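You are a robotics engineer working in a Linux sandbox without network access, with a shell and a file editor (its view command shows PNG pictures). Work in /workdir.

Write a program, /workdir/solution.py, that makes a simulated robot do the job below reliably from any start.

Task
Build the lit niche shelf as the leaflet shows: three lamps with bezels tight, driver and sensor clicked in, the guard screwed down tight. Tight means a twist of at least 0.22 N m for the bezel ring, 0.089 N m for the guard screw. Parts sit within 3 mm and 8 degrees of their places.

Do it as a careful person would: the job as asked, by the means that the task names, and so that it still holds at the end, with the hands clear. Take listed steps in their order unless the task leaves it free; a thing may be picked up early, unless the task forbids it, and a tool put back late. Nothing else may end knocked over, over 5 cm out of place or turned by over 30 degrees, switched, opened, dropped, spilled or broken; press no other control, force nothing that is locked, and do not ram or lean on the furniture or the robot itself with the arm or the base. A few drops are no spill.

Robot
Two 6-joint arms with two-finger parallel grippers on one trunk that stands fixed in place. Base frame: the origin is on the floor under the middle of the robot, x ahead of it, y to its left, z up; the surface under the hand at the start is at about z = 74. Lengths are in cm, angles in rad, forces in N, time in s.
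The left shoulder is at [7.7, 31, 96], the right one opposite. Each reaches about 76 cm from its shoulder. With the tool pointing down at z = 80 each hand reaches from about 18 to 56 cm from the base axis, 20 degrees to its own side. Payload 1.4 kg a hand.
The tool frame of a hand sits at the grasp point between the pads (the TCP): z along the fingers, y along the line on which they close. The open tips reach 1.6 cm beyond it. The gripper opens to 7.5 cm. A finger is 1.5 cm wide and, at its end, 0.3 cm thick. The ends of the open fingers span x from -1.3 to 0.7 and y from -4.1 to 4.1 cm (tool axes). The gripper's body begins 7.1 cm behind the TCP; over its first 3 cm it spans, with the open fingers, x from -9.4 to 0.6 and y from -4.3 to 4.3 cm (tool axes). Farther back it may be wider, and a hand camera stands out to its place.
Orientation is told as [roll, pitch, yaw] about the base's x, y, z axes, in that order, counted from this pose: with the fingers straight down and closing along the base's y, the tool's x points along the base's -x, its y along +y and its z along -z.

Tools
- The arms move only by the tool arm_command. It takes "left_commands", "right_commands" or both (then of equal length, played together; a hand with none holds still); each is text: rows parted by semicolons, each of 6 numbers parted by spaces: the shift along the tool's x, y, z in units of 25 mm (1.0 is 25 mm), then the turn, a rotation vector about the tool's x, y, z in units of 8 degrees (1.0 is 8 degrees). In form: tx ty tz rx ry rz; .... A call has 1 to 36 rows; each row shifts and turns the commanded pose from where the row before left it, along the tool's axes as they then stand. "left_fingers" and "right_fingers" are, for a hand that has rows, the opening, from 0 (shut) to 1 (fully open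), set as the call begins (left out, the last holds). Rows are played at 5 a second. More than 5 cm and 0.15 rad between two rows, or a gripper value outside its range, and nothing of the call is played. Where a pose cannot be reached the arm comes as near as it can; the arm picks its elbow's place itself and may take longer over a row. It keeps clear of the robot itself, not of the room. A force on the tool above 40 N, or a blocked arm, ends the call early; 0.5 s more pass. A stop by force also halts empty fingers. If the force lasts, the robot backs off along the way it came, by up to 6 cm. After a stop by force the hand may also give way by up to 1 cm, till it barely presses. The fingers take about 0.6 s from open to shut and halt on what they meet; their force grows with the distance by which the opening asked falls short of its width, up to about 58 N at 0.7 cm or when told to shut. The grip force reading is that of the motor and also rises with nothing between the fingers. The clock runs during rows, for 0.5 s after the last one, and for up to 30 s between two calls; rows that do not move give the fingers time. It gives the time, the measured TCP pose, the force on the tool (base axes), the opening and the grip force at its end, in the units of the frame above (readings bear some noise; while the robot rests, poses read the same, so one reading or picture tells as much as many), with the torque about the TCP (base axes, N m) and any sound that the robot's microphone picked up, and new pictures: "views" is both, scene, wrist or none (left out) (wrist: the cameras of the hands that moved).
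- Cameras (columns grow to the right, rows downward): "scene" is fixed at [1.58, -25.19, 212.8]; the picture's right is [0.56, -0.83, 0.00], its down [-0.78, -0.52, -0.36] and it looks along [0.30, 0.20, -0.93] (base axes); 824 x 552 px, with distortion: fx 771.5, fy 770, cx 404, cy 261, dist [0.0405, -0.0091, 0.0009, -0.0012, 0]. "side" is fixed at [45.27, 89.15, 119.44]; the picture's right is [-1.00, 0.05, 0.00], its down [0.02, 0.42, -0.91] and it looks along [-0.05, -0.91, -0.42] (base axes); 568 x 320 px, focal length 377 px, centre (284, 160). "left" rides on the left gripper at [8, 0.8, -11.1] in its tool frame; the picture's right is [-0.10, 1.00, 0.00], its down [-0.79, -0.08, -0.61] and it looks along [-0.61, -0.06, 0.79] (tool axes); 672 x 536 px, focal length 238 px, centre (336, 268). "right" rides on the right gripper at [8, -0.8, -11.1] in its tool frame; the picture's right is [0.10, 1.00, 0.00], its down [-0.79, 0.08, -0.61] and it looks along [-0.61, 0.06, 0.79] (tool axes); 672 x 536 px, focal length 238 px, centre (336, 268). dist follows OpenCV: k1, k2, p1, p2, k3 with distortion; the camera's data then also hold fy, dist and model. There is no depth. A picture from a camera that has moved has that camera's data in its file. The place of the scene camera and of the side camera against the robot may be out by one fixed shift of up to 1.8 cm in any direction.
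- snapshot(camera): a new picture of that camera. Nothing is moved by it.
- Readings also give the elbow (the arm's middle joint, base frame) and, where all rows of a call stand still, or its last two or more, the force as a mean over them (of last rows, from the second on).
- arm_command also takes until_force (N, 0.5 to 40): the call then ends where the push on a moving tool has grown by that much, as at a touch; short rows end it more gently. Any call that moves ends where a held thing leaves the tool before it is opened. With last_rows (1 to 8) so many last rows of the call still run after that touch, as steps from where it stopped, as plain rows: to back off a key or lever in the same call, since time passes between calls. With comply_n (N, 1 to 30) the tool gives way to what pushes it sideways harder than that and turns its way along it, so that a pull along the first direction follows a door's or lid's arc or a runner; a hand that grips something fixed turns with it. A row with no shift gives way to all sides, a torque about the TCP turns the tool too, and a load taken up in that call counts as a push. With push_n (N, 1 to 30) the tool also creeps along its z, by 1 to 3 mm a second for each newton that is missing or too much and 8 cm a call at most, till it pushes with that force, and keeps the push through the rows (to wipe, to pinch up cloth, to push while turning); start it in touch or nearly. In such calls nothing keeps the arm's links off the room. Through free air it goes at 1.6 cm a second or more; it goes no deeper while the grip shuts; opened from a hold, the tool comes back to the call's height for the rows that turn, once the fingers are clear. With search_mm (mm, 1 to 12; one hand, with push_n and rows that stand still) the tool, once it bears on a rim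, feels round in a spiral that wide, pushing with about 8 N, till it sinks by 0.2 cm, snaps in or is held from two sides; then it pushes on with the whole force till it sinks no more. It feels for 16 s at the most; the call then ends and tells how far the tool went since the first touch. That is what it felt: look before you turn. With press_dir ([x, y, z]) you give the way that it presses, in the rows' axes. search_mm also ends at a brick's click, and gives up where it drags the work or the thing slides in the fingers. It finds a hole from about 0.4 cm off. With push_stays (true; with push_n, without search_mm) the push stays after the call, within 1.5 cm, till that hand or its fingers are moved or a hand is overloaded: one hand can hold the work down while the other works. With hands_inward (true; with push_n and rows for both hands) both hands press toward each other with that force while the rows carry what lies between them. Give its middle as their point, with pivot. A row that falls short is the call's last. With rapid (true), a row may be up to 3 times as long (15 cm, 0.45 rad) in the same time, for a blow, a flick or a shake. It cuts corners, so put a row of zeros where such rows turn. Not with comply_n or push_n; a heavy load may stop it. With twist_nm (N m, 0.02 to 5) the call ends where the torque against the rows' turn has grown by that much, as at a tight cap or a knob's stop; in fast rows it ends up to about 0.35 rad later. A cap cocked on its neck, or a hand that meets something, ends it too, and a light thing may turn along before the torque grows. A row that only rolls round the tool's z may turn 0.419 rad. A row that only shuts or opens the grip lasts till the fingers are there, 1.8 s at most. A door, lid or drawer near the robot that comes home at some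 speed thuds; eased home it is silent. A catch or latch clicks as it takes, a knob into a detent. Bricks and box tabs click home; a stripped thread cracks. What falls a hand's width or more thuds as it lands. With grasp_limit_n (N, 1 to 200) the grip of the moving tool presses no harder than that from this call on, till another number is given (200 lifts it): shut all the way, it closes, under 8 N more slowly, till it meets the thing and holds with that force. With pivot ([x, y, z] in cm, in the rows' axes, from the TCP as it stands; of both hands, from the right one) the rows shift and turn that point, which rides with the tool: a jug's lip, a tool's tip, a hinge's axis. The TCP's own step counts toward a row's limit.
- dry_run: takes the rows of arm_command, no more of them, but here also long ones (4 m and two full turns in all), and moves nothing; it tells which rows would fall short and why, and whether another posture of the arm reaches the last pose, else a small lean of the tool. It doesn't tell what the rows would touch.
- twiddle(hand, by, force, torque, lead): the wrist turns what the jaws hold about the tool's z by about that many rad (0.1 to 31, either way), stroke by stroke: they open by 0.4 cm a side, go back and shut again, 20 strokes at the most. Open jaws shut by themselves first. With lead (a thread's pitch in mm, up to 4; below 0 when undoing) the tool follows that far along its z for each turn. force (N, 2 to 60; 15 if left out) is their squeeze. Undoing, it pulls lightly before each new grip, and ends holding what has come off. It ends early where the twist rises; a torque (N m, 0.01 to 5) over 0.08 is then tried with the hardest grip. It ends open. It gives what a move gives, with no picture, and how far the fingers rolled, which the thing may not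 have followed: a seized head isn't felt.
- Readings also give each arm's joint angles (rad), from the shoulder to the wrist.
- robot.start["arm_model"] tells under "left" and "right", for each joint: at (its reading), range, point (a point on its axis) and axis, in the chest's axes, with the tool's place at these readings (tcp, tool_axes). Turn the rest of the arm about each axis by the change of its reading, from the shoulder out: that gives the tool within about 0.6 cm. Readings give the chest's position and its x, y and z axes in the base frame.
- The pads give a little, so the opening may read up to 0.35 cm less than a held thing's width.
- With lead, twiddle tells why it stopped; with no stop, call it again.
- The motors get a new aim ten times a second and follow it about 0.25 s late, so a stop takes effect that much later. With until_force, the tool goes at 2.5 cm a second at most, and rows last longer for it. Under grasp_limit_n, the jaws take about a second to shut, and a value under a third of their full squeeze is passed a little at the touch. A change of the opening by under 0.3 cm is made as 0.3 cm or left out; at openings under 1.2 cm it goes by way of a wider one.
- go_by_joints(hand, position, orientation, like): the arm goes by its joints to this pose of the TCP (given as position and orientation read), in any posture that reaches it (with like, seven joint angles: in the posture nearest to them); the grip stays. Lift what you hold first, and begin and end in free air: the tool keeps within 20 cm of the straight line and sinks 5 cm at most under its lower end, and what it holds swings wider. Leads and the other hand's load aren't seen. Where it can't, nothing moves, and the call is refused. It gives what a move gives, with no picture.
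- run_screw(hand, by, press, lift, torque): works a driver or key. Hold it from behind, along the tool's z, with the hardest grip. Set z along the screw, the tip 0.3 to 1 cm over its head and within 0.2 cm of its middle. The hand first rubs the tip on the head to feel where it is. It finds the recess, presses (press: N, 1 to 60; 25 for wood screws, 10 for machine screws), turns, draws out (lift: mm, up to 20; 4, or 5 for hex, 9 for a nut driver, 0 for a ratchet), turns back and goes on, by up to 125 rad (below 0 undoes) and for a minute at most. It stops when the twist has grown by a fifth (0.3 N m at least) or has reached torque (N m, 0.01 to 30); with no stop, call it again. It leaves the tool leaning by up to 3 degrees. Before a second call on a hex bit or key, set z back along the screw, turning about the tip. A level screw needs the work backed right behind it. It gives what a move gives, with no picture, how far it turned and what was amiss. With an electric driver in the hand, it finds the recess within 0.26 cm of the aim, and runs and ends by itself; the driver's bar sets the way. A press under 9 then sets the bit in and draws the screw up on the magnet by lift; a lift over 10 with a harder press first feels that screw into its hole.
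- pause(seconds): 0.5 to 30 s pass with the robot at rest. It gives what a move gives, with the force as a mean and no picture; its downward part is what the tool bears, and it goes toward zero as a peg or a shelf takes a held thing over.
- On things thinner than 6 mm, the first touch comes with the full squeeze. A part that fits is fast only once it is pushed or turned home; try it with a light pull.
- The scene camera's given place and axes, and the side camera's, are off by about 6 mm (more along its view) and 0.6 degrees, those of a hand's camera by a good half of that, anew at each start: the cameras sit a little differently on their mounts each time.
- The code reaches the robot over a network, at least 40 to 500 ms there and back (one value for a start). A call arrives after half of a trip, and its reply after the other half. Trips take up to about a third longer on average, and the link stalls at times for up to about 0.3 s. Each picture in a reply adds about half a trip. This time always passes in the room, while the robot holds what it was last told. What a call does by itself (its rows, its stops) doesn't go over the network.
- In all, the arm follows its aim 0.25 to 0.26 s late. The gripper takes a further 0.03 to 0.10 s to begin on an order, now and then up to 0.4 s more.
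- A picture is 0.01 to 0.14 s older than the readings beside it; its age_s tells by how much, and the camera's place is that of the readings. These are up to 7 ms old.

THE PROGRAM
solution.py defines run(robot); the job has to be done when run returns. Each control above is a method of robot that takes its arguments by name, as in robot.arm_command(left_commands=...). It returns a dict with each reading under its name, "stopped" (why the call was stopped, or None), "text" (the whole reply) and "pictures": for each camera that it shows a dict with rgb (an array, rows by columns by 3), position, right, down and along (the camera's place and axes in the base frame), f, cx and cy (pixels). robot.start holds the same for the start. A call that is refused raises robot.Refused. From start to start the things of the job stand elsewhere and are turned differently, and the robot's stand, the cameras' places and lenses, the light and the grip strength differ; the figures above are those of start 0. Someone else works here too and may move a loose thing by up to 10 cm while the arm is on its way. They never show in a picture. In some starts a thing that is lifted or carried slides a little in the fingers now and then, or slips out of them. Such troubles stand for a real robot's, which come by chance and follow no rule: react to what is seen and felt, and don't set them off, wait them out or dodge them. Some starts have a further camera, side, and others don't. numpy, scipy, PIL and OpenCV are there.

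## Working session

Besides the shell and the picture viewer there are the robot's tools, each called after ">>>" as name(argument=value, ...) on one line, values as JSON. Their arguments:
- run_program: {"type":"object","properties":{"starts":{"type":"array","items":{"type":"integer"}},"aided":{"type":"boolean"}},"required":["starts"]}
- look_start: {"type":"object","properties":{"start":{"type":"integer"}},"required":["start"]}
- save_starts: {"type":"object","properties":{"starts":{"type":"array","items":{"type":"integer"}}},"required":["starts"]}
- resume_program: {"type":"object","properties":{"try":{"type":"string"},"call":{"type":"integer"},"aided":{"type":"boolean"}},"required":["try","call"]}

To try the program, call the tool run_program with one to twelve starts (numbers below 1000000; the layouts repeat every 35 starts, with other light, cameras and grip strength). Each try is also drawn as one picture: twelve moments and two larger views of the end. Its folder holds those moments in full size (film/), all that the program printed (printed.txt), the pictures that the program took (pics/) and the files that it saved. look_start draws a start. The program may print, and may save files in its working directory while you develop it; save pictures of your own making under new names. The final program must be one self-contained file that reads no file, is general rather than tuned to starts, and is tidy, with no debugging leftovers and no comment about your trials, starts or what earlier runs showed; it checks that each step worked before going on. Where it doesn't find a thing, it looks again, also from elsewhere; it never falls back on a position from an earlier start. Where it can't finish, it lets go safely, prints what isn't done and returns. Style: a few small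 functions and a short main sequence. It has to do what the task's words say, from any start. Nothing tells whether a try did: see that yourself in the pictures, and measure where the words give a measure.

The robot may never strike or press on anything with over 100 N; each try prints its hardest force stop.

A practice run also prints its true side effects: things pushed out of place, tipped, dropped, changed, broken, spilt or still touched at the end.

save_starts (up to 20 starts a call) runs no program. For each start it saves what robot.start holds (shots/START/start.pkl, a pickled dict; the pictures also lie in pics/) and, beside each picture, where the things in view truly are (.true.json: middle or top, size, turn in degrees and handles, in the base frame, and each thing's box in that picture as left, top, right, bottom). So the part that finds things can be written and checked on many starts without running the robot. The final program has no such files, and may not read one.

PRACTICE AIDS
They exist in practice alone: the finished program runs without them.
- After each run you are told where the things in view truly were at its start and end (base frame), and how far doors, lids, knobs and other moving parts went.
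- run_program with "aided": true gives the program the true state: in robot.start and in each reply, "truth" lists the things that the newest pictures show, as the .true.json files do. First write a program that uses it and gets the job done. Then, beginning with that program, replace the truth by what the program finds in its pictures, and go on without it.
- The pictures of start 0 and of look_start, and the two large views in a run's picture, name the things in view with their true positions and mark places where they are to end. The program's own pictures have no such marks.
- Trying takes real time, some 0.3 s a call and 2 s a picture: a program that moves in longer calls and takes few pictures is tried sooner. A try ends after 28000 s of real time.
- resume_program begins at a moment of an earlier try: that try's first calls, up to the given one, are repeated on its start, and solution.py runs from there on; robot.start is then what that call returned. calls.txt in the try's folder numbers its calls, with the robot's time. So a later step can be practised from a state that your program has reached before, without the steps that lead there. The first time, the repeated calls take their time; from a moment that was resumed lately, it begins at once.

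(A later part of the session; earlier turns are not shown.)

```bash
cd /workdir; cat src/c_models.py src/d_arm.py
```

```text
# ---------------------------------------------------------------- shapes of the gripper and the shelf

CAMERA = {"left": pose_of([8.04, 0.785, -11.13, -0.496, -0.548, 1.601]),
          "right": pose_of([8.04, -0.785, -11.13, -0.533, -0.484, 1.415])}
FINGER_INSIDE = np.array([[0.45, 0.02, 1.55], [-0.55, 0.02, 1.51], [-0.87, 0.02, 1.27], [-1.11, 0.02, 0.92],
                          [-1.61, 0.03, 0.33], [-2.13, 0.04, -0.24], [-2.9, 0.09, -1.08], [-3.66, 0.15, -1.89],
                          [-4.43, 0.2, -2.74]])
FINGER_OUTSIDE = np.array([[0.52, 0.3, 1.34], [0.52, 0.43, 0.69], [0.53, 0.55, 0.0], [0.55, 0.69, -0.81],
                           [0.55, 0.83, -1.39], [0.58, 1.04, -1.93], [0.59, 1.43, -2.86], [0.58, 1.93, -4.04],
                           [0.55, 2.24, -4.71], [0.47, 2.5, -5.41]])
FINGER_ROOT = np.array([[0.5, 2.6, -7.0], [0.5, 0.3, -7.0], [-7.0, 0.3, -5.5]])


def on_finger(points, width, sign):
    return (np.asarray(points) + width / 2 * Y) * [1, sign, 1]


def hand_points(width):
    """Points on the fingers, the gripper's body and its camera."""
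    sides = ((1.55, -0.55, 0.3), (1.0, -1.05, 0.4), (0.2, -1.7, 0.55), (-1.1, -2.9, 0.8), (-2.8, -4.4, 1.4), (-5.5, -7, 2.5))
    finger = [p for z, x, y in sides for p in ([0.53, y, z], [x, 0.25, z], [0.53, 0, z])]
    body = [[x, y, -7.1] for x in (-9.4, -4.4, 0.6) for y in (-4.3, 0, 4.3)]
    camera = [[x, y, z] for x, z in ((9.3, -11.8), (6.6, -10.2)) for y in (-2.2, 0, 2.2)]
    return np.vstack([on_finger(finger, width, 1), on_finger(finger, width, -1), body, camera])


def finger_edges(width):
    rows = []
    for sign in (-1, 1):
        for outline, across in ((FINGER_INSIDE, -Y), (FINGER_OUTSIDE, Y)):
            p = on_finger(outline, width, sign)
            rows += [line(a, b, sign * across, LIGHTER, 0.2) for a, b in zip(p, p[1:])]
        rows.append(line(*on_finger([[0.51, 0.05, 1.55], [0.51, 0.25, 1.55]], width, sign), X + Z, LIGHTER, 0.07))
    return np.vstack(rows)


LAMPS = [np.array([x, -4.2, 0]) for x in (-9.6, 0, 9.6)]
KEY = np.array([0, 3.7, 0])
POCKET = np.array([-3.2, 4.8, 0])
SCREW_HOLES = [POCKET + 7.3 * s * X for s in (-1, 1)]
SENSOR_HOLE = np.array([10.8, 4.8, 0])
SHELF_TOP = TABLE + 2.8


def shelf_edges():
    rows = [arc(c, 2.635, LIGHTER) for c in LAMPS] + [arc(c + KEY, 0.315, LIGHTER, 8) for c in LAMPS]
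    rows += [arc(c, 0.21, LIGHTER, 8) for c in SCREW_HOLES] + [arc(SENSOR_HOLE, 0.81, LIGHTER, 16)]
    rows += [rectangle(POCKET, 5.535, 1.84, LIGHTER), rectangle([0, 0, 0], 15, 8.5, BLUER - 0.7 * X, 1.0, 0.5)]
    for s in (-1, 1):
        h = 0.155 * s
        rows += [line([a, 1.5 + h, 0], [b, 1.5 + h, 0], s * Y, -BLUER) for a, b in ((-9.2, -0.5), (0.5, 9.1))]
        rows += [line([x + h, a, 0], [x + h, b, 0], s * X, -BLUER, 0.3) for x, a, b in
                 ((-9.6, 0.1, 1.2), (0, 0.1, 1.2), (0, 1.8, 2.8), (9.6, 0.1, 1.2), (10.8, 1.8, 3.7))]
    return np.vstack(rows)


SHELF_EDGES = shelf_edges()


# ---------------------------------------------------------------- shapes of the parts; each has its top at z = 0

def housing_edges(eye):
    tab = [line([0.6 * s, 3.0, -1], [0.6 * s, 4.1, -1], s * X, -PALER, 0.14) for s in (-1, 1)]
    tab.append(line([-0.45, 4.2, -1], [0.45, 4.2, -1], Y, -PALER, 0.14))
    flange = arc([0, 0, -1], 2.9, -PALER, 48, PI / 2 + 0.25, 2.5 * PI - 0.25)
    return np.vstack([arc([0, 0, 0], 2.13, LIGHTER, 44), unhidden(np.vstack([flange] + tab), eye, move(), 0, 2.6)])


def module_edges(eye):
    marks = [rectangle([1.405 * s, 0, 0.01], 0.3, 0.11, LIGHTER, 0.12, 0.05) for s in (-1, 1)]
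    return np.vstack([arc([0, 0, 0], 2.08, -PALER, 44), arc([0, 0, 0.03], 0.87, BLUER, 24)] + marks)


def diffuser_edges(eye):
    return arc([0, 0, 0], 2.41, -PALER, 64)


def bezel_edges(eye):
    facing = np.arctan2(eye[1], eye[0])
    return np.vstack([drum(eye, 2.85, 0, -2.3, LIGHTER, 60), arc([0, 0, 0], 2.05, -LIGHTER, 16, facing - 1, facing + 1)])


def sensor_edges(eye):
    stem = unhidden(drum(eye, 0.76, -1.0, -2.2, -PALER, 24), eye, move(), 0, 1.15, 1.0)
    if eye[2] > 0:
        face = np.vstack([arc([0, 0, -0.02], 1.02, -PALER, 28), arc([0, 0, 0.03], 0.37, LIGHTER, 16)])
        return face if eye[2] > 0.6 * norm(eye) else np.r_[face, stem]
    flange = unhidden(arc([0, 0, -1.0], 1.05, -PALER, 28), eye, move(z=-1.0), 0, 0.85, 1.2)
    return np.r_[flange, arc([0, 0, -2.2], 0.76, -LIGHTER, 24)]


def driver_edges(eye):
    return np.vstack([rectangle([0, 0, 0], 5.5, 1.8, -PALER), rectangle([3.7, 0, 0], 0.8, 0.4, BLUER, 0.15, 0.08)])


def guard_edges(eye):
    top = rectangle([0, 0, 0], 5.85, 2.12, -PALER)
    top = top[abs(top[:, 1]) > 1.1]
    wall = ((eye - top[:, :3]) * top[:, 6:9]).sum(1) > 2
    foot = placed(move(z=-1.3), top[wall])
    top[wall, 9:], foot[:, 9:] = -LIGHTER, LIGHTER
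    rows = [top, foot]
    for s in (-1, 1):
        rows += [line([x + 0.12 * s, -1.1, 0], [x + 0.12 * s, 1.1, 0], s * X, LIGHTER, 0.7) for x in span(4, 0.8)]
        rows += [line([x - 0.05, 1.3 * s, 0], [x + 0.05, 1.3 * s, 0], s * Y, LIGHTER) for x in span(4, 0.8)]
        tab = [line([6.1 * s, y, -1.15], [8.1 * s, y, -1.15], y / 0.95 * Y, -PALER, 0.3) for y in (-0.95, 0.95)]
        tab.append(line([8.2 * s, -0.8, -1.15], [8.2 * s, 0.8, -1.15], s * X, -PALER, 0.25))
        rows.append(unhidden(np.vstack(tab), eye, move(), (5.85, 2.15), 0.1))
    return np.vstack(rows)


# Colours as lightness and blueness over the table's wood, then how far each may be off.
BLACK, METAL, GREY = (-1.0, 0.33, 0.45, 0.17), (0.0, 0.31, 0.45, 0.12), (-0.25, 0.37, 0.25, 0.12)
WHITE, CREAM, YELLOW = (0.36, 0.3, 0.22, 0.12), (0.36, 0.15, 0.16, 0.07), (0.2, -0.85, 0.3, 0.6)
SENSOR_TOP = (0.3, 0.4, 0.35, 0.3)
TABLE_WOOD, SHADED, ORANGE = (-0.05, 0.0, 0.22, 0.12), (-0.4, 0.02, 0.6, 0.17), (-0.15, -0.22, 0.4, 0.14)


@dataclass(eq=False)
class Kind:
    """A kind of part. Seen from above it is a rectangle of half sides `half`, grown by `radius`."""
    name: str
    radius: float
    height: float
    looks: list             # colours, each with the distances from the rectangle between which it shows
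    edges: object
    width: float            # between the pads
    depth: float            # how far the fingers reach down its sides
    seats: list = ()        # where its top belongs on the shelf
    entry: float = 0.0      # how far over its seat it meets the rim of its hole
    short: float = 0.0      # how far over its seat it stays till it is pressed or turned home
    ways: int = 0           # in how many turns it fits; 0 for all
    half: tuple = (0, 0)
    handles: tuple = ((0, 0),)
    weight: float = 0.0
    leans: float = 0.0      # how far it may lean where it lies
    lying: tuple = None     # the height of its top's middle and its tilt when it lies on its side

    def outline(self):
        a = np.arange(16) * PI / 8 + 0.01
        out = np.c_[np.cos(a), np.sin(a)]
        rim = np.c_[self.radius * out + np.sign(out) * self.half, 0 * a]
        return np.r_[rim, rim - self.height * Z]


def over(points, height):
    return [move(*point + height * Z) for point in points]


SHELF = Kind("shelf", 0.5, 2.8, [(ORANGE, 0, 0.3)], lambda eye: SHELF_EDGES, 4.68, 1.0,
             ways=1, half=(14.5, 8), handles=((0.1, 0.7),), weight=8.0)
HOUSING = Kind("lamp housing", 2.9, 2.6, [(BLACK, 0, 1.4), (METAL, 2.2, 2.6)], housing_edges, 4.86, 0.5,
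               over(LAMPS, 1.2), 1.4, ways=1, leans=0.35)
MODULE = Kind("light module", 2.1, 2.4, [(YELLOW, 0, 0.6), (WHITE, 1.2, 1.8)], module_edges, 4.1, 0.75,
              over(LAMPS, 2.1), 1.5, ways=2, leans=0.8)
DIFFUSER = Kind("diffuser", 2.45, 1.2, [(CREAM, 0, 2.2)], diffuser_edges, 4.76, 0.8, over(LAMPS, 2.4), 0.9,
                leans=0.3)
BEZEL = Kind("bezel ring", 2.85, 2.3, [(BLACK, 2.0, 2.7), (SHADED, 3.6, 4.2)], bezel_edges, 5.62, 1.2,
             over(LAMPS, 2.7), 2.0, 0.45, leans=0.3)
SENSOR = Kind("touch sensor", 1.1, 2.2, [(SENSOR_TOP, 0, 0.9), (SHADED, 1.6, 2.1), (SHADED, 1.6, 2.1)], sensor_edges,
              2.05, 0.55, over([SENSOR_HOLE], 1.0), 1.2, 0.4, leans=0.3, lying=(1.2, 1.45))
DRIVER = Kind("plug-in driver", 0.3, 3.2, [(WHITE, 0, 0.2)], driver_edges, 3.55, 0.8, over([POCKET], 1.0), 2.2, 0.5,
              ways=1, half=(5.2, 1.5), handles=((2.0, 0), (0, 0)))
GUARD = Kind("driver guard", 0.3, 1.3, [(GREY, 0, 0.2)], guard_edges, 4.25, 0.95, over([POCKET], 1.3), 1.0,
             ways=2, half=(5.55, 1.85), handles=((0, 0), (3, 0), (-3, 0)))
SCREW = Kind("guard screw", 0.4, 1.31, [], None, 0.8, 0.155, over(SCREW_HOLES, 0.46), 1.0, 0.75,
             lying=(0.45, 1.38))
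PARTS = [HOUSING, MODULE, DIFFUSER, BEZEL, SENSOR, DRIVER, GUARD, SCREW]


@dataclass(eq=False)
class Part:
    kind: Kind
    pose: np.ndarray

    @property
    def middle(self):
        return carry(self.pose, -self.kind.height / 2 * Z)

    def distance(self, points):
        """How far these points lie outside it, seen from above."""
        centre = move(*self.middle) @ turn(yaw_of(self.pose) * Z)
        return np.maximum(gap(centre, self.kind.half, points) - self.kind.radius, 0)


# ---------------------------------------------------------------- one arm

OPEN = 7.5
CLEAR = 81.3
STIFFNESS = np.array([80.0, 80.0, 80.0, 10.0, 10.0, 10.0])
BACKLASH = np.array([1.7, 0, 0, 0, 0, 0.5]) / 1000
RUN_IN = np.outer([4, 4, 3.2, 2.4, 1.8, 1.3, 0.9, 0.6, 0.3, 0], [-6, -10, -12, 10, -8, -6]) / 1000
# An arm's errors: the zeros of its six joints, then a shift and a tilt of the whole arm.
USUAL_ERRORS = np.array([0, 0.005, 0, 0, 0, 0, 0, 0, 0.3, 0, -0.012])
ERROR_SPREAD = np.array([0.012, 0.009, 0.009, 0.05, 0.035, 0.05, 3, 3, 3, 0.006, 0.006])


class Arm:
    """An arm with soft joints. `q` are its joints as read, `aim` as commanded, `pose` is where the tool truly is."""

    def __init__(self, robot, side):
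        self.robot, self.side, self.sign = robot, side, SIDES[side]
        self.shoulder = np.array([6.0, 30 * self.sign])
        self.mount = CAMERA[side]
        self.set_errors(USUAL_ERRORS)
        self.q, self.play, self.bias = None, np.zeros(6), np.zeros(6)
        self.load = None        # what it holds, as a part whose pose is in the tool's frame
        self.weight = 0.0
        self.parked = self.clicked = False
        self.read(robot.start)
        self.aim = self.q

    def set_errors(self, errors):
        middle = move(42, 20 * self.sign, 82)
        self.offset, self.frame = errors[:6], middle @ pose_of(np.r_[errors[6:], 0]) @ inv(middle)

    def first_doubt(self):
        """The covariance of its errors, which leave the tool within a centimetre or so in front of the robot."""
        sure = np.diag(1 / ERROR_SPREAD ** 2)
        for x, y in ((30, 10), (48, 10), (48, 35), (30, 45)):
            J = 100 * jacobian(inverse(hand_at([x, y * self.sign, 82], 0), self.sign), self.sign)[:3]
            J = np.c_[J, np.eye(3), np.cross([X, Y], [x - 42, (y - 20) * self.sign, 0]).T]
            sure += J.T @ J / 0.7 ** 2
        return np.linalg.inv(sure)

    def read(self, reply):
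        tool = move(*reply[self.side + "_position"])
        tool[:3, :3] = Rotation.from_euler("xyz", reply[self.side + "_orientation"]).as_matrix()
        q = inverse(tool @ DOWN, self.sign)
        if self.q is not None:
            self.play = np.clip(self.play + self.q - q, -BACKLASH, BACKLASH)
        self.q, self.reply = q, reply
        self.width, self.squeeze = reply[self.side + "_width"], reply[self.side + "_grasp_force"]

    def slack(self, q):
        """What the true joint angles have over the readings: zero errors and sag."""
        s, e, w, r = np.moveaxis(q[..., 1:5], -1, 0)
        reach = UPPER_ARM * np.sin(s) - FOREARM[0] * np.sin(-s - e) - FOREARM[2] * np.cos(s + e)
        return self.offset + np.stack([0 * s, 0.00026 * (reach - 33), 0 * s, 0.011 * np.sin(s + e + w),
                                       0.0107 * np.cos(r), 0 * s], -1)

    @property
    def joints(self):
        return self.q + self.slack(self.q) + self.play

    @property
    def pose(self):
        return self.frame @ forward(self.joints, self.sign)

    def margins(self, poses):
        """The angle that each joint has left at these poses, both in truth and as it is read."""
        q = inverse(inv(self.frame) @ poses, self.sign)
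        both = np.array([q - self.slack(q), inverse(poses, self.sign)])
        return np.minimum(both - LOW, HIGH - both).min(0)

    def within_reach(self, T, margin=0.13):
        """The pose, drawn toward the shoulder as far as is needed to leave elbow and wrist this angle."""
        back = np.r_[self.shoulder - T[:2, 3], 0] / norm(self.shoulder - T[:2, 3])
        while self.margins(T)[2:4].min() < margin and norm(self.shoulder - T[:2, 3]) > 20:
            T = move(*0.2 * back) @ T
        return T

    def aim_at(self, T, push=0.0):
        """The joint command that brings the tool to a pose, where it then pushes down with this many N."""
        T = self.within_reach(move(*T[:3, 3]) @ pose_of(self.bias) @ move(*-T[:3, 3]) @ T, 0.02)
        true = inverse(inv(self.frame) @ T, self.sign)
        bend = jacobian(true, self.sign)[2] * (self.weight - push) / STIFFNESS
        return np.clip(true - self.slack(true) + bend, LOW + 0.005, HIGH - 0.005)

    def send(self, aims, width=None, rest=0, **options):
        """Command these joint angles one after the other."""
        rows = []
        for aim in aims:
            n = int(abs(aim - self.aim).max() / 0.25) + 1
            while True:
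                poses = [forward(q, self.sign) for q in np.linspace(self.aim, aim, n + 1)]
                steps = np.array([step_of(inv(a) @ b) for a, b in zip(poses, poses[1:])])
                excess = max(norm(steps[:, :3]).max() / 4, norm(steps[:, 3:]).max() / 0.14)
                if excess <= 1:
                    break
                n = int(n * excess) + 1
            rows += list(steps)
            self.aim = aim
        self.run_rows(rows + [np.zeros(6)] * rest, width, **options)

    def run_rows(self, rows, width=None, **options):
        self.parked = False
        if width is not None:
            options[self.side + "_fingers"] = float(np.clip(width / OPEN, 0, 1))
        rows = [" ".join(f"{v:.6f}" for v in row / np.repeat([2.5, np.radians(8)], 3)) for row in rows]
        for first in range(0, len(rows), 36):
            self.read(self.robot.arm_command(**{self.side + "_commands": ";".join(rows[first:first + 36])}, **options))
            trace("send", self)
            self.clicked |= "snap" in self.reply["text"] or "click" in self.reply["text"]
            if self.reply["stopped"] or "out of reach" in self.reply["text"]:
                self.aim = self.q
                raise Stopped(f"the {self.side} arm was stopped: {self.reply['stopped']}")

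    def straight(self, goal, step=2.0, **options):
        here = self.pose
        whole = step_of(inv(here) @ goal)
        n = int(max(norm(whole[:3]) / step, norm(whole[3:]) / 0.1)) + 1
        self.send([self.aim_at(between(here, goal, t)) for t in np.arange(1, n + 1) / n], **options)

    def aloft(self, T):
        """The pose, raised till the hand and its load clear all that stands on the table."""
        points = hand_points(self.width)
        if self.load:
            points = np.r_[points, carry(self.load.pose, self.load.kind.outline())]
        return self.within_reach(raised(T, max(0, CLEAR - carry(T, points)[:, 2].min())))

    def travel(self, goal, **options):
        """Go up, across and down."""
        here = self.pose
        whole = step_of(inv(here) @ goal)
        if norm(whole[3:]) < 0.1 and norm((goal - here)[:2, 3]) < 2.5 and goal[2, 3] > here[2, 3] - 1:
            return self.straight(goal, **options)
        ends = [inverse(self.aloft(T), self.sign) for T in (here, goal)]
        path = [self.aloft(forward(q, self.sign)) for q in np.linspace(*ends, int(abs(ends[1] - ends[0]).max() / 0.11) + 2)]
        path = [path[0]] * int(path[0][2, 3] > here[2, 3] + 1) + path + [path[-1]] * int(path[-1][2, 3] > goal[2, 3] + 1)
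        self.bias = self.bias / 2
        self.send([self.aim_at(T) for T in path + [goal]], **options)

    def lower(self, goal, last=0.0):
        """Come down on a pose, the last cm in a straight line; gives the tool's miss.

        All joints run in the same way each time, so that their friction always holds them back alike.
        """
        top, here = raised(goal, last), self.pose
        path = [self.aim_at(raised(here, top[2, 3] + 1 - here[2, 3]))] * int(here[2, 3] < top[2, 3] - 0.3)
        path += list(np.clip(self.aim_at(top) + RUN_IN, LOW + 0.005, HIGH - 0.005))
        path += [self.aim_at(raised(goal, z)) for z in np.linspace(last, 0, int(np.ceil(last / 0.3)) + 1)[1:]]
        self.send(path, rest=1)
        pose = self.pose
        return np.r_[(pose - goal)[:3, 3], goal[:3, :3] @ step_of(inv(goal) @ pose)[3:]]

    def rehearse(self, goal, within=0.07, tries=3):
        """Come down in free air, to learn by how much the tool misses."""
        for k in range(tries):
            miss = self.lower(goal)
            trace("rehearse", miss * [10, 10, 10, 57, 57, 57])
            good = norm(miss[:3] * [1, 1, 0.4]) < within
            self.bias = self.bias - np.clip(miss, -1, 1) * np.repeat([0.85, 0.6], 3) / (1 + 0.7 * k + good)
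            if good:
                break

    def press(self, force, at=None, rest=1, **options):
        self.send([self.aim_at(self.pose if at is None else at, force)], rest=rest, **options)

    def open(self, width):
        self.send([], width=width, rest=2)

    def shut(self, force):
        """Close the fingers gently, then squeeze with this many N."""
        self.send([], width=0, rest=4, grasp_limit_n=min(force, 12))
        for more in (0, 3, -3, 150):
            if self.squeeze > min(0.8 * force, 40) or self.width < 0.3:
                break
            self.send([], width=0, rest=2, grasp_limit_n=force + more)

    def jump(self, goal):
        """Go to a pose by the joints, which also makes the commanded pose known again after a stop."""
        self.bias = np.zeros(6)
        aim = self.aim_at(goal)
        told = forward(aim, self.sign)
        angles = Rotation.from_matrix((told @ DOWN)[:3, :3]).as_euler("xyz")
        self.read(self.robot.go_by_joints(hand=self.side, position=told[:3, 3].tolist(), orientation=angles.tolist()))
        self.aim = aim

    def park(self):
        """Go out of the scene camera's way."""
        if not self.parked:
            goal = hand_at([22, 50 * self.sign, 92], 0.8 * self.sign)
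            if self.pose[2, 3] < 90:
                self.travel(raised(goal, -1))
            self.jump(goal)
            self.parked = True

    def viewpoint(self, point, swing=0.0, height=6.0):
        """A pose from which the hand's camera sees this point well."""
        way = point[:2] - self.shoulder
        tilt = np.clip((norm(way) - 40) / 36, 0, 0.65)
        return self.within_reach(hand_at(point + height * Z, np.arctan2(way[1], way[0]) + swing, tilt), 0.2)

    def look(self):
        self.send([], rest=1, views="wrist")
        view = View(self.reply["pictures"][self.side], self.pose @ self.mount)
        for sign in (-1, 1):
            for part in (np.r_[FINGER_INSIDE[:6], FINGER_OUTSIDE[:5]],
                         np.r_[FINGER_INSIDE[4:], FINGER_OUTSIDE[4:], FINGER_ROOT]):
                view.hide(carry(self.pose, on_finger(part, self.width, sign)))
        view.hide(carry(self.pose, [[x, y, -6.2] for x in (0.3, -40) for y in (-7, 7)] + [[6, y, -14] for y in (-7, 7)]))
        return view

    def outline(self):
        """Sets of points whose hulls cover the arm."""
        frames, cube = links(self.joints, self.sign), shifted(move(), *[(-4.5, 4.5)] * 3)[:, :3, 3]
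        limbs = [np.r_[frames[a][:3, 3] + cube, frames[b][:3, 3] + cube] for a, b in ((0, 2), (2, 3), (3, 5))]
        return limbs + [carry(self.pose, [[x, y, z] for x, z in ((1, 2), (-10, -6), (11, -10), (0, -18)) for y in (-5.5, 5.5)])]

    def calibrate_camera(self, picture):
        """Find how the camera sits on the hand, from the outline of the fingers."""
        view, edges = View(picture, CAMERA[self.side]), finger_edges(self.width)
        poses = shifted(move(), span(0.9, 0.1), span(0.9, 0.1), span(0.6, 0.3))
        start = poses[np.argmax(edge_scores(view, edges[::2], poses))]
        fit = Fit([view], lambda eye: edges, move(), [0.3] * 3 + [0.005] * 3, (5, 3, 2, 2, 2), start)
        trace("camera", self.side, fit.share, step_of(fit.pose))
        if fit.share > 0.75:
            self.mount = inv(fit.pose) @ CAMERA[self.side]
        return fit.share > 0.75
```

```bash
cd /workdir; cat src/e_scene.py src/f_rig.py
```

```text
# ---------------------------------------------------------------- the table as the scene camera shows it

CELL = 0.25
GRID = np.stack(np.meshgrid(np.arange(8, 86, CELL), np.arange(-68, 68, CELL), indexing="ij"), -1)
TRAY, TRAY_TOP, TRAYS_APART = (14.65, 12.85), TABLE + 0.9, 63


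def level(z, points=GRID):
    return np.concatenate([points, np.full(points.shape[:-1] + (1,), z)], -1)


def cells(points):
    """Column and row of the grid for these points."""
    return (points[..., 1::-1] - GRID[0, 0, ::-1]) / CELL


def disc(radius):
    return cv2.getStructuringElement(cv2.MORPH_ELLIPSE, (2 * round(radius / CELL) + 1,) * 2)


def tone(rgb, wood):
    """Lightness, blueness and greenness over those of the table's wood."""
    r, g, b = np.moveaxis(np.log((rgb + 8) / (wood + 8)), -1, 0)
    return np.stack([g, b - r, g - (r + b) / 2], -1).astype(np.float32)


def likeness(tones, colour):
    return np.exp(-(((tones[..., :2] - colour[:2]) / colour[2:]) ** 2).sum(-1)).astype(np.float32)


def peaks(scores, apart, least, most):
    """Row and column of the highest places that lie this many cells apart, best first."""
    scores, found = scores.copy(), []
    while len(found) < most and scores.max() > least:
        found.append(np.unravel_index(np.argmax(scores), scores.shape))
        cv2.circle(scores, (int(found[-1][1]), int(found[-1][0])), int(apart), 0, -1)
    return found


def on_level(view, point, z):
    """Where the line of sight through this point meets a height."""
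    return view.eye + (point - view.eye) * (z - view.eye[2]) / (point[2] - view.eye[2])


def tray_scores(lightness, shown, yaw):
    """How well a tray with this turn fits each cell, by the step or the thin shadow along its edges."""
    spin = cv2.getRotationMatrix2D(cells(np.array([45.0, 0])).tolist(), -np.degrees(yaw), 1)
    turned, shown = (cv2.warpAffine(image, spin, image.shape[::-1]) for image in (lightness, shown))
    n, m, score = round(TRAY[0] / CELL), round(TRAY[1] / CELL), 0
    for axis, along, off in ((0, (2 * m, 1), n), (1, (1, 2 * n), m)):
        for way in (-1, 1):
            inside, outside = np.roll(turned, 2 * way, axis), np.roll(turned, -2 * way, axis)
            line_like = np.clip(np.minimum(inside, outside) - turned, -0.02, 0.06)
            step_like = np.clip(outside - inside, -0.02, 0.1)
            score = score + np.roll(cv2.blur((line_like + 0.3 * step_like) * shown, along), -way * off, axis)
    return cv2.warpAffine(score, cv2.invertAffineTransform(spin), score.shape[::-1])


class Scene:
    """One picture, laid flat over the table."""
    LEVEL = 76.6

    def __init__(self, view):
        self.view = view
        pixels = view.project(level(self.LEVEL))
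        rgb, self.free = sample(view.image, pixels), sample(view.free, pixels) > 0.9
        warm = self.free & (gap(move(52), (17, 55), GRID) == 0) & (abs(rgb[..., 2] / (rgb[..., 0] + 1) - 0.68) < 0.14)
        self.wood = np.median(rgb[warm & (rgb[..., 1] > np.percentile(rgb[warm, 1], 25))], 0)
        self.tones = tone(rgb, self.wood)

    def clutter(self):
        """Where something other than wood stands."""
        odd = ((self.tones[..., 1] > 0.2) | (self.tones[..., 0] < -0.7)) & self.free
        return cv2.morphologyEx(odd.astype(np.uint8), cv2.MORPH_OPEN, disc(0.75))

    def specks(self):
        """How much each cell looks like a small bit of metal that lies alone on wood."""
        around = [(cv2.medianBlur(np.clip(100 * self.tones[..., k] + 128, 0, 255).astype(np.uint8), 13) - 128.0) / 100
                  for k in (0, 1)]
        lighter, bluer = self.tones[..., 0] - around[0], self.tones[..., 1] - np.maximum(around[1], -0.03)
        metal = cv2.GaussianBlur(np.maximum(bluer, 0) + 0.25 * abs(lighter) * (bluer > 0.02), (0, 0), 1.2)
        ring = cv2.circle(np.zeros((19, 19)), (9, 9), 6, 1, 2)
        bare = cv2.erode((self.free & (self.clutter() == 0) & (around[0] > -0.65)).astype(np.uint8), disc(1.0))
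        return (metal - 3 * cv2.filter2D(metal, -1, ring / ring.sum())) * bare

    def spots(self, kind, most, where=True):
        """Poses where the colours are those of this kind of thing, with their scores, best first."""
        if kind is SCREW:
            scores = 6 * self.specks() * where
            return [(scores[at], move(*GRID[at], self.LEVEL)) for at in peaks(scores, 1.0 / CELL, 0.2, most)]
        size = max(kind.half) + kind.radius + 2
        local = np.stack(np.meshgrid(span(size, CELL), span(size, CELL), indexing="ij"), -1)
        yaws = np.arange(0, PI, 0.08) if any(kind.half) else [0.0]
        maps = [(likeness(self.tones, colour) * self.free, inner, outer) for colour, inner, outer in kind.looks]
        scores = np.ones((len(yaws),) + self.free.shape, np.float32)
        for score, yaw in zip(scores, yaws):
            distance = gap(turn(yaw * Z), kind.half, local)
            for like, inner, outer in maps:
                zone = ((distance >= inner) & (distance <= outer)).astype(np.float32)
                seen = cv2.filter2D(self.free.astype(np.float32), -1, zone / zone.sum())
                score *= np.maximum(cv2.filter2D(like, -1, zone / zone.sum()), 0) / np.maximum(seen, 0.7)
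        best = scores.max(0) ** (1 / len(maps)) * where
        return [(best[at], move(*GRID[at], self.LEVEL) @ turn(yaws[np.argmax(scores[:, at[0], at[1]])] * Z))
                for at in peaks(best, (1.5 * kind.radius + 1.2 * max(kind.half)) / CELL, 0.15, most)]

    def search(self, edges, poses, blur, spread):
        """The best fit of a flat model near the best of these poses."""
        scores = np.concatenate([edge_scores(self.view, edges, some, blur) for some in np.array_split(poses, 20)])
        best = poses[np.argmax(scores)]
        return Fit([self.view], lambda eye: edges, best, [spread, spread, 0.01, 1e-4, 1e-4, 0.03], (3, 2, 2))

    def shelf(self):
        for _, T in self.spots(SHELF, 1):
            T[2, 3] = SHELF_TOP
            poses = [shifted(T @ turn((a + b) * Z), span(1.5, 0.3), span(1.5, 0.3)) for a in (0, PI) for b in span(0.08, 0.04)]
            fit = self.search(SHELF_EDGES[::2], np.concatenate(poses), 1.5, 1.0)
            trace("scene shelf", fit.share)
            if fit.share > 0.5:
                return fit.pose
        raise Trouble("the shelf is not in sight")

    def table_edge(self):
        """A pose on the table's near edge, with x pointing over the table."""
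        poses = np.concatenate([shifted(move(25, 0, TABLE) @ turn(a * Z), span(14, 0.4), [0]) for a in span(0.075, 0.015)])
        strips = [np.c_[np.full(56, x), span(55, 2)[:56], np.zeros(56)] for x in (-2, -0.6, 0.6, 2)]
        pixels = self.view.project(np.array([carry_all(poses, strip) for strip in strips]))
        wooden = likeness(tone(sample(self.view.image, pixels), self.wood), TABLE_WOOD)
        rise = (wooden[2:].mean(0) - wooden[:2].mean(0)) * (sample(self.view.free, pixels).min(0) > 0.9)
        return poses[np.argmax(rise.sum(1))]

    def trays(self, edge, shelf):
        """The two trays, which stand left and right of the shelf behind the table's edge."""
        pixels, yaws = self.view.project(level(TRAY_TOP)), span(0.14, 0.0175)
        lightness = tone(sample(self.view.image, pixels), self.wood)[..., 0]
        shown = (sample(self.view.free, pixels) > 0.9) & (gap(shelf, SHELF.half, GRID) > 2.0)
        scores = np.array([tray_scores(lightness, cv2.erode(shown.astype(np.uint8), disc(0.5)), yaw) for yaw in yaws])
        best = scores.max(0) + (gap(edge @ move(TRAY[0] + 7), (4, 50), GRID) == 0)
        with_partner = best + np.roll(cv2.dilate(best, np.ones((round(8 / CELL),) * 2)), round(TRAYS_APART / CELL), 1)
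        left = peaks(with_partner * (GRID[..., 1] > 10), 1, 0, 1)[0]
        right = peaks(best * (gap(move(*GRID[left]) @ move(y=-TRAYS_APART), (4, 4), GRID) == 0), 1, 0, 1)[0]
        return [move(*GRID[at], TRAY_TOP) @ turn(yaws[np.argmax(scores[:, at[0], at[1]])] * Z) for at in (left, right)]


# ---------------------------------------------------------------- both arms and what is known of the table

class Rig:
    """The arms, the shelf and the parts. A Kalman filter over the arms' errors and the shelf's place
    ties the arms and the cameras together."""

    def __init__(self, robot):
        self.robot = robot
        self.arms = [Arm(robot, side) for side in SIDES]
        self.state = np.r_[USUAL_ERRORS, USUAL_ERRORS, 0, 0, 0]
        self.doubt = block_diag(*[arm.first_doubt() for arm in self.arms], np.eye(3))
        self.scene_shift = np.zeros(3)
        self.fitted = []        # parts on the shelf, with their poses in its frame
        self.loose = []         # what the scene camera takes for parts, the likeliest first
        self.strays = []        # parts that were let go somewhere and should be looked for there first
        self.edge = self.trays = self.clutter = self.bare = None

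    @property
    def shelf(self):
        return move(*self.state[-3:-1], SHELF_TOP) @ turn(self.state[-1] * Z)

    def put_shelf(self, T, shift, angle):
        self.state[-3:] = *T[:2, 3], yaw_of(T)
        self.doubt[-3:], self.doubt[:, -3:] = 0, 0
        self.doubt[-3:, -3:] = np.diag([shift, shift, angle]) ** 2

    def set_state(self, state):
        self.state = state
        for arm, errors in zip(self.arms, state[:-3].reshape(2, -1)):
            arm.set_errors(errors)

    def learn(self, arm, seen):
        """Take in that this arm's camera sees the shelf at the pose `seen`."""
        relative, before = inv(arm.pose) @ seen, self.state
        noise = np.diag([0.08, 0.08, 0.08, 0.004, 0.004, 0.002]) ** 2
        self.doubt += np.diag(([0.001] * 6 + [0.04] * 3 + [0] * 2) * 2 + [0.1, 0.1, 0.005]) ** 2

        def miss(state):
            self.set_state(state)
            return step_of(relative @ inv(self.shelf) @ arm.pose)

        state = before
        for _ in range(2):
            r = miss(state)
            H = np.array([(r - miss(state + 1e-5 * e)) / 1e-5 for e in np.eye(len(state))]).T
            gain = self.doubt @ H.T @ np.linalg.inv(H @ self.doubt @ H.T + noise)
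            state = before + gain @ (r + H @ (state - before))
        self.doubt = self.doubt - gain @ H @ self.doubt
        trace("learn", arm.side, miss(before) * [10, 10, 10, 57, 57, 57], miss(state) * [10, 10, 10, 57, 57, 57])
        self.set_state(state)

    def shelf_edges(self, eye):
        """The edges of the shelf and of the parts on it, as far as they are in sight."""
        edges = SHELF_EDGES
        for part in self.fitted:
            if part.kind is not SCREW:
                edges = unhidden(edges, eye, part.pose, part.kind.half, part.kind.radius + 0.15)
                edges = np.r_[edges, placed(part.pose, part.kind.edges(carry(inv(part.pose), eye)))]
        return edges

    def find_shelf(self, view, reach, angle):
        """The shelf as this picture shows it, searched within this many cm and rad of where it was."""
        step = max(0.12, reach / 14)
        poses = np.concatenate([shifted(self.shelf @ turn(a * Z), span(reach, step), span(reach, step))
                                for a in span(angle, 0.03)])
        scores = edge_scores(view, self.shelf_edges(carry(inv(self.shelf), view.eye))[::3], poses, 1.5 + reach / 3)
        spread = [reach] * 3 + [0.005 + angle / 2] * 3
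        fits = [Fit([view], self.shelf_edges, self.shelf, spread, (8, 6, 4, 3, 2, 2) if reach > 1.5 else (4, 3, 2), poses[k])
                for k in np.argsort(-scores)[:1 + 5 * (reach > 1.5)]]
        return max(fits, key=lambda fit: fit.score)

    def sight_shelf(self, arm, view):
        """Learn from this picture of the arm's camera; gives the shelf's pose as that picture shows it."""
        if arm.load:
            view.hide(carry(arm.pose @ arm.load.pose, arm.load.kind.outline()), 4)
        for reach, angle in ((1.2, 0.03), (3, 0.12)):
            fit = self.find_shelf(view, reach, angle)
            trace("shelf", reach, fit.count, round(fit.share, 2))
            if fit.share > 0.55 and fit.count > 60:
                relative = inv(arm.pose) @ fit.pose
                self.learn(arm, fit.pose)
                view.pose = arm.pose @ arm.mount
                return arm.pose @ relative
        raise Trouble("the shelf is not where it was")

    def nearest(self, point):
        return min(self.arms, key=lambda arm: norm(point[:2] - arm.shoulder))

    def use(self, arm):
        """Have the other arm stand aside."""
        for other in self.arms:
            if other is not arm:
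                other.park()
        return arm

    def scene(self):
        self.use(None)
        view = View(self.robot.snapshot(camera="scene")["pictures"]["scene"])
        view.pose[:3, 3] += self.scene_shift
        for arm in self.arms:
            for points in arm.outline():
                view.hide(points)
        return Scene(view)

    def study_shelf(self, swings=(0.0, -0.7, 0.7)):
        for arm in self.arms:
            for swing in swings:
                self.use(arm).travel(arm.viewpoint(self.shelf[:3, 3], swing * arm.sign, 8), width=OPEN)
                self.sight_shelf(arm, arm.look())

    def calibrate(self):
        """Find the shelf and the table, and learn the arms' and the cameras' errors."""
        for arm in self.arms:
            arm.calibrate_camera(self.robot.start["pictures"][arm.side])
        scene = self.scene()
        seen, edge = scene.shelf(), scene.table_edge()
        self.put_shelf(seen, 1.5, 0.015)
        self.study_shelf()
        self.scene_shift = (self.shelf - seen)[:3, 3]
        self.edge, *self.trays = [move(*self.scene_shift) @ T for T in [edge] + scene.trays(edge, seen)]

    def wanted(self, kind):
        return len(kind.seats) - sum(part.kind is kind for part in self.fitted)

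    def on_shelf(self):
        return [Part(SHELF, self.shelf)] + [Part(part.kind, self.shelf @ part.pose) for part in self.fitted]

    def surface(self, point):
        """The height of what lies under a point: shelf, tray or table."""
        if gap(self.shelf, SHELF.half, point) == 0:
            return SHELF_TOP
        return TRAY_TOP if any(gap(T, TRAY, point) == 0 for T in self.trays) else TABLE

    def sweep(self):
        """The table as the hands' cameras show it from above."""
        for arm in self.arms:
            for x, y in ((10, 18), (32, 18), (32, 42), (10, 42)):
                self.use(arm).travel(arm.viewpoint(carry(self.edge, [x, y * arm.sign, 0]), 0, 14), width=OPEN)
                yield Scene(arm.look())

    def survey(self, closely=False):
        """See where the loose parts may be and what else stands on the table."""
        scene, found = self.scene(), []
        shelf, *fitted = self.on_shelf()
        where = carry(inv(self.edge), level(TABLE))[..., 0] > 0.5
        for part in fitted:
            where &= part.distance(GRID) > 0.8
        for each in self.sweep() if closely else [scene]:
            for kind in filter(self.wanted, PARTS):
                for score, T in each.spots(kind, self.wanted(kind) + (6 if kind is SCREW else 2), where):
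                    height = 0.5 if kind is SCREW else kind.height
                    T[:3, 3] = on_level(each.view, T[:3, 3], self.surface(T[:3, 3]) + height)
                    found.append((score / (1 + 2 * (shelf.distance(T[:3, 3]) == 0)), Part(kind, T)))
        self.loose = []
        for _, part in sorted(found, key=lambda each: -each[0]):
            if all(other.kind is not part.kind or other.distance(part.middle) > 0.5 for other in self.loose):
                self.loose.append(part)
        self.clutter = scene.clutter() * where * (shelf.distance(GRID) > 2.5)
        self.bare = where & (likeness(scene.tones, SHADED) > 0.3) & scene.free

    def likely(self):
        return [part for kind in PARTS for part in [p for p in self.loose if p.kind is kind][:self.wanted(kind)]]
```

```bash
cd /workdir; cat src/g_parts.py src/h_plan.py
```

```text
# ---------------------------------------------------------------- parts in the hands' pictures

def leanings(most):
    """Upright, and leaning to all sides by up to this angle."""
    rings = np.linspace(0, most, round(most / 0.27) + 1)[1:]
    return [move()] + [turn(t * np.array([np.cos(a), np.sin(a), 0])) for t in rings for a in np.arange(8) * PI / 4]


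def on_side(kind, yaws):
    """Turns of a part that lies on its side."""
    return [turn(a * Z) @ turn(kind.lying[1] * Y) for a in yaws]


def levelled(T):
    """The pose with its z upright, or straight down if it is nearer to that."""
    up = T[:3, 2] * np.sign(T[2, 2])
    return move(*T[:3, 3]) @ turn(np.cross(up, Z)) @ move(*-T[:3, 3]) @ T


def refit(views, kind, T, shift=0.5):
    """The fit of a part that lies near this pose; level, unless the pictures speak against it."""
    lean, spin = 0.02 + kind.leans / 3, 0.2 if kind.ways else 1e-4
    fit = Fit(views, kind.edges, T, [shift] * 3 + [lean, lean, spin], (4, 3, 2, 2))
    if abs(fit.pose[2, 2]) < 0.975:
        return fit
    flat = Fit(views, kind.edges, levelled(fit.pose), [shift] * 3 + [0.006, 0.006, spin], (3, 2, 2))
    return flat if flat.score > 0.85 * fit.score else fit


def search_part(view, kind, near, reach=2.0):
    """The best fit of a part within reach of a pose."""
    near = move(*near[:3, 3]) @ turn(yaw_of(near) * Z)
    turns = leanings(kind.leans)
    if any(kind.half):
        turns = [turn((a + b) * Z) for a in (0, PI) for b in span(0.1, 0.1)]
    elif kind is SENSOR:
        turns += [move(z=-kind.height) @ turn(PI * X)] + [move(z=-1) @ R for R in on_side(kind, span(2.9, 0.48))]
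    starts = []
    for R in turns:
        poses = shifted(near @ R, span(reach, 0.2), span(reach, 0.2), span(1, 1))
        scores = edge_scores(view, kind.edges(carry(inv(near @ R), view.eye))[::2], poses, 2.0)
        starts.append((scores.max(), poses[np.argmax(scores)]))
    fits = []
    for _, T in sorted(starts, key=lambda each: -each[0])[:5]:
        T = refit([view], kind, T).pose
        if kind.ways and not any(kind.half):
            poses = [T @ turn(a * Z) for a in np.arange(0, 2 * PI / kind.ways, 0.08)]
            T = max(poses, key=lambda T: edge_scores(view, kind.edges(carry(inv(T), view.eye)), T, 1.0))
        fits.append(refit([view], kind, T))
    return max(fits, key=lambda fit: fit.score)


def metal(view):
    """How much each pixel differs from the wood around it as bare steel does."""
    rgb = view.rgb.copy()
    rgb[view.free == 0] = np.median(rgb[view.free > 0], 0)
    over_wood = np.log((view.rgb + np.float32(8)) / (cv2.medianBlur(rgb, 41) + np.float32(8)))
    bluer, lighter = over_wood[..., 2] - over_wood[..., 0], over_wood[..., 1]
    return np.clip(np.maximum(bluer / 0.2, (abs(lighter + 0.1) - 0.3) / 0.5), 0, 1)


def screw_scores(view, shine, poses, length):
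    """How well a screw's outline fits at these poses, which are all turned alike."""
    T = poses[len(poses) // 2]
    middle, mask = view.project(carry(T, -0.4 * Z)), np.zeros((64, 64), np.uint8)
    for rings in (((0.3, 0), (0.4, 0.12), (0.4, 0.31)), ((0.2, 0.31), (0.2, length))):
        points = np.vstack([arc(-z * Z, r, Z, 16)[:, :3] for r, z in rings])
        hull = cv2.convexHull((16 * (view.project(carry(T, points)) - middle + 32)).astype(np.int32))
        cv2.fillConvexPoly(mask, hull, 255, cv2.LINE_AA, 4)
    away = cv2.distanceTransform((mask < 70).astype(np.uint8), cv2.DIST_L2, 3)
    offsets = np.argwhere(away < 4.5)[:, ::-1] - 32
    inside, sector = away[away < 4.5] == 0, (np.arctan2(*offsets.T) % (2 * PI) // (PI / 3))
    zones = np.array([inside] + [~inside & (sector == k) for k in range(6)], np.float32).T
    pixels = view.project(carry_all(poses, -0.4 * Z[None])) + offsets
    free = sample(view.free, pixels)
    means = (sample(shine, pixels) * free) @ zones / np.maximum(free @ zones, 0.5 * zones.sum(0) + 1e-6)
    return means[:, 0] - 0.7 * means[:, 1:].mean(1) - 0.4 * means[:, 1:].max(1)


def search_screw(views, options):
    """Score and pose of the best of these options: each is a stack of poses, with the length that shows."""
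    shines, best = [metal(view) for view in views], (-9, None)
    for poses, length in options:
        scores = np.mean([screw_scores(view, shine, poses, length) for view, shine in zip(views, shines)], 0)
        best = max(best, (scores.max(), poses[np.argmax(scores)]), key=lambda each: each[0])
    return best


def spot_screw(view, foot):
    """Score and pose of a screw that lies or stands near this point of a surface."""
    grid = span(2.4, 0.1)
    options = [(shifted(move(*foot + SCREW.lying[0] * Z) @ R, grid, grid), 1.35) for R in on_side(SCREW, np.arange(24) * PI / 12)]
    standing = search_screw([view], [(shifted(move(*foot + SCREW.height * Z), grid, grid), 0.85)])
    return max(search_screw([view], options), (standing[0] - 0.06, standing[1]), key=lambda each: each[0])


def track_screw(views, T, reach):
    length, deep = (0.85 if T[2, 2] > 0.7 else 1.35), len(views) > 1
    for shift, step, turns in ((reach, 0.1, [0]), (0.2, 0.04, span(0.24, 0.08))):
        spun = [move(*T[:3, 3]) @ turn(a * Z) @ move(*-T[:3, 3]) @ T for a in turns]
        grid = span(shift, step), span(shift, step), span(0.6 * shift * deep, 1.5 * step)
        score, T = search_screw(views, [(shifted(each, *grid), length) for each in spun])
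    return score, T


def track(views, part, reach=1.4):
    """The pose of a part that should lie near where it was; the last picture is the newest."""
    kind, view = part.kind, views[-1]
    if kind is SCREW:
        score, T = track_screw(views, part.pose, reach)
        good = score > 0.3
    else:
        poses = shifted(part.pose, span(reach, 0.12), span(reach, 0.12))
        scores = edge_scores(view, kind.edges(carry(inv(part.pose), view.eye)), poses)
        fit = refit(views, kind, poses[np.argmax(scores)])
        score, T, good = fit.share, fit.pose, fit.share > 0.55
    trace("track", kind.name, round(score, 2), (T - part.pose)[:3, 3], "tilt", np.degrees(tilt_of(T)).round())
    if not good:
        raise Trouble(f"the {kind.name} is not where it was")
    return T


def best_of(view, kind, poses, blur=1.5):
    poses = np.array(poses)
    edges = kind.edges(carry(inv(poses[len(poses) // 2]), view.eye))
    return poses[np.argmax(edge_scores(view, edges, poses, blur))]


def track_load(view, hand, load):
    """How a part sits in the fingers, between which it may have slid, tipped or spun."""
    kind, pads, before = load.kind, move(z=1.3), hand @ load.pose
    if kind is SCREW:
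        return load.pose
    moved = best_of(view, kind, [hand @ move(x, 0, z) @ pads @ turn(a * Y) @ inv(pads) @ load.pose
                                 for x in span(0.9, 0.15) for z in span(0.6, 0.2) for a in span(0.36, 0.09)])
    axes, spins = move(), kind.ways and not any(kind.half)
    axes[:3, :3] = np.c_[np.cross(hand[:3, 1], before[:3, 2]), hand[:3, 1], before[:3, 2]]
    fits = []
    for T in (before, moved):
        for _ in range(1 + spins):
            T = best_of(view, kind, [T @ turn(a * Z) for a in span(0.6 * spins, 0.04)], 1.0)
            fit = Fit([view], kind.edges, T, [0.3, 0.06, 0.15, 0.012, 0.1, 0.02 + 0.1 * spins], (3, 2, 2), axes=axes)
            T = fit.pose
        fits.append(fit)
    fit = fits[int(fits[1].score > 1.15 * fits[0].score)]
    trace("load", fit is fits[1], round(fit.share, 2), fit.count, step_of(inv(pads) @ inv(hand) @ fit.pose @ inv(load.pose) @ pads) * [10, 10, 10, 57, 57, 57])
    if fit.share < 0.5:
        raise Trouble(f"the {kind.name} has moved in the fingers")
    return inv(hand) @ fit.pose


# ---------------------------------------------------------------- choosing grasps and places

class Ground:
    """How high things stand on the table, one part left out. Their sides slope, to keep the hand off them."""
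    SLOPE = 2.0

    def __init__(self, rig, without=None):
        parts, clutter = rig.likely() + rig.on_shelf(), rig.clutter.copy()
        for part in parts + [without] * bool(without):
            clutter[part.distance(GRID) < (0.5 if part.kind is SCREW else 2.2)] = 0
        clutter = cv2.morphologyEx(clutter, cv2.MORPH_OPEN, disc(0.5)) | (GRID[..., 0] < 12)
        things = [(TRAY_TOP + 3, cv2.distanceTransform(1 - clutter, cv2.DIST_L2, 3) * CELL)]
        things += [(TRAY_TOP, gap(T, TRAY, GRID)) for T in rig.trays]
        things += [(carry(part.pose, part.kind.outline())[:, 2].max(), part.distance(GRID)) for part in parts
                   if without is None or norm(part.middle - without.middle) > 0.5 + 0.5 * without.kind.radius]
        self.height = np.max([np.maximum(top - self.SLOPE * away, TABLE) for top, away in things], 0).astype(np.float32)
        self.room = cv2.distanceTransform((rig.bare & (self.height == TABLE)).astype(np.uint8), cv2.DIST_L2, 3) * CELL

    def under(self, points):
        return np.maximum(sample(self.height, cells(points)), TABLE)

    def free_places(self, kind, near, most=16):
        """Points of the bare table with room for a part and the fingers, those next to `near` first."""
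        reach = np.min([norm(GRID - [6, 30 * sign]) for sign in (-1, 1)], 0)
        good = (self.room > kind.radius + max(kind.half) + 1.5) & (reach > 22) & (reach < 47) & (GRID[..., 0] > 20)
        return [np.r_[GRID[at], TABLE] for at in peaks(good / (1 + norm(GRID - near[:2])), 5 / CELL, 0, most)]


def opening(kind):
    return min(kind.width + 1.7, OPEN)


def grasps(kind):
    """Poses of the tool in the frame of a part."""
    yaws = [0, PI] if any(kind.half) else np.arange(24) * PI / 12
    pitches = np.radians(np.arange(-132, 228, 6) if kind.lying else np.arange(-36, 49, 6))
    return np.array([hand_at([*handle, -kind.depth], yaw, pitch) @ inv(pad_point(kind, pitch))
                     for handle in kind.handles for yaw in yaws for pitch in pitches])


def pad_point(kind, pitch):
    """The place between the pads that goes to a part's grasping depth."""
    return move(0.12, 0, 1.3) if kind.lying else move(np.clip(1.5 * pitch, -0.5, 0.5), 0, 1.55)


def likes(kind, T):
    """All poses in which a part is the same as in this one."""
    n = kind.ways or 24
    return np.array([T @ turn(2 * PI * k / n * Z) for k in range(n)])


def costs(arm, ground, poses, width, steep=0.5):
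    """How bad these poses of the tool are: for their tilt, the joints' limits and what the hand would touch."""
    cost = np.full(poses.shape[:-2], np.inf)
    ok = PI - tilt_of(poses) < 0.92
    margins = arm.margins(raised(poses[ok], 1.5)) - [0, 0, 0.08, 0, 0, 0]
    ok[ok] = margins.min(-1) > 0.03
    if ok.any():
        margins, poses = margins[margins.min(-1) > 0.03], poses[ok]
        points = carry_all(poses, hand_points(width))
        deep = np.maximum((ground.under(points) - points[..., 2]).max(-1) - 0.1, 0)
        cost[ok] = (((PI - tilt_of(poses)) / steep) ** 2 + (poses[:, 2, 1] / 0.3) ** 2
                    + 3 * np.exp(-margins / 0.13).sum(-1) + np.where(deep < 1.2, (deep / 0.2) ** 2, np.inf))
    return cost


def rests(kind, point):
    """Poses in which a part may be put down at a point."""
    yaws = np.arange(12) * PI / 6
    poses = [move(*point + kind.height * Z) @ turn(a * Z) for a in yaws] * (kind is not SCREW)
    if kind.lying:
        poses += [move(*point + kind.lying[0] * Z) @ R for R in on_side(kind, yaws)]
    if kind is SENSOR:
        poses += [T @ turn(0.28 * Y) for T in poses[12:]]
    return poses


def plan(rig, part, seat, tried=()):
    """The arm and the grasp for a part, and where to put it down first if it can't go straight to its seat.

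    `seat` is in the base frame; with None the part only goes out of the way. Poses of the tool in `tried` are avoided.
    """
    kind, ground, width = part.kind, Ground(rig, part), opening(part.kind)
    if not kind.ways and abs(part.pose[2, 2]) < 0.999:
        part.pose = part.pose @ turn(np.arctan2(-part.pose[2, 1], -part.pose[2, 0]) * Z)
    holds = grasps(kind)
    again = sum(8 * (np.einsum("nij,ij->n", (part.pose @ holds)[:, :3, :3], T[:3, :3]) > 2.8) for T in tried)
    take = np.array([costs(arm, ground, part.pose @ holds, width) + again for arm in rig.arms])
    give = np.zeros_like(take)
    if seat is not None:
        ends = likes(kind, raised(seat, kind.short))[:, None] @ holds
        give = np.array([costs(arm, ground, ends, width, 0.25).min(0) for arm in rig.arms])
    total, stages = (take + give + (np.inf if seat is None else 0))[:, None], [None]
    if total.min() > 5 and kind is not SHELF:
        near = np.array([30, 50 * np.sign(part.pose[1, 3])]) if seat is None else rig.shelf[:2, 3]
        stages += [T for point in ground.free_places(kind, near) for T in rests(kind, point)]
        if len(stages) > 1:
            put = np.array([costs(arm, ground, np.array(stages[1:])[:, None] @ holds, width) for arm in rig.arms])
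            later = (put + give[:, None]).min((0, 2))
            total = np.concatenate([total, take[:, None] + put + later[:, None] + 4], 1)
    a, s, g = np.unravel_index(np.argmin(total), total.shape)
    trace("plan", kind.name, part.pose[:3, 3], "tilt", np.degrees(tilt_of(part.pose)).round(), rig.arms[a].side, "direct",
          total[:, 0].min().round(1), "best", total.min().round(1), "take", take[a, g].round(1), "hand tilt",
          np.degrees(PI - tilt_of(part.pose @ holds[g])).round(), None if s == 0 else stages[s][:3, 3])
    if np.isinf(total.min()):
        raise Trouble(f"no hand can take the {kind.name} where it lies")
    return rig.arms[a], holds[g], stages[s]
```

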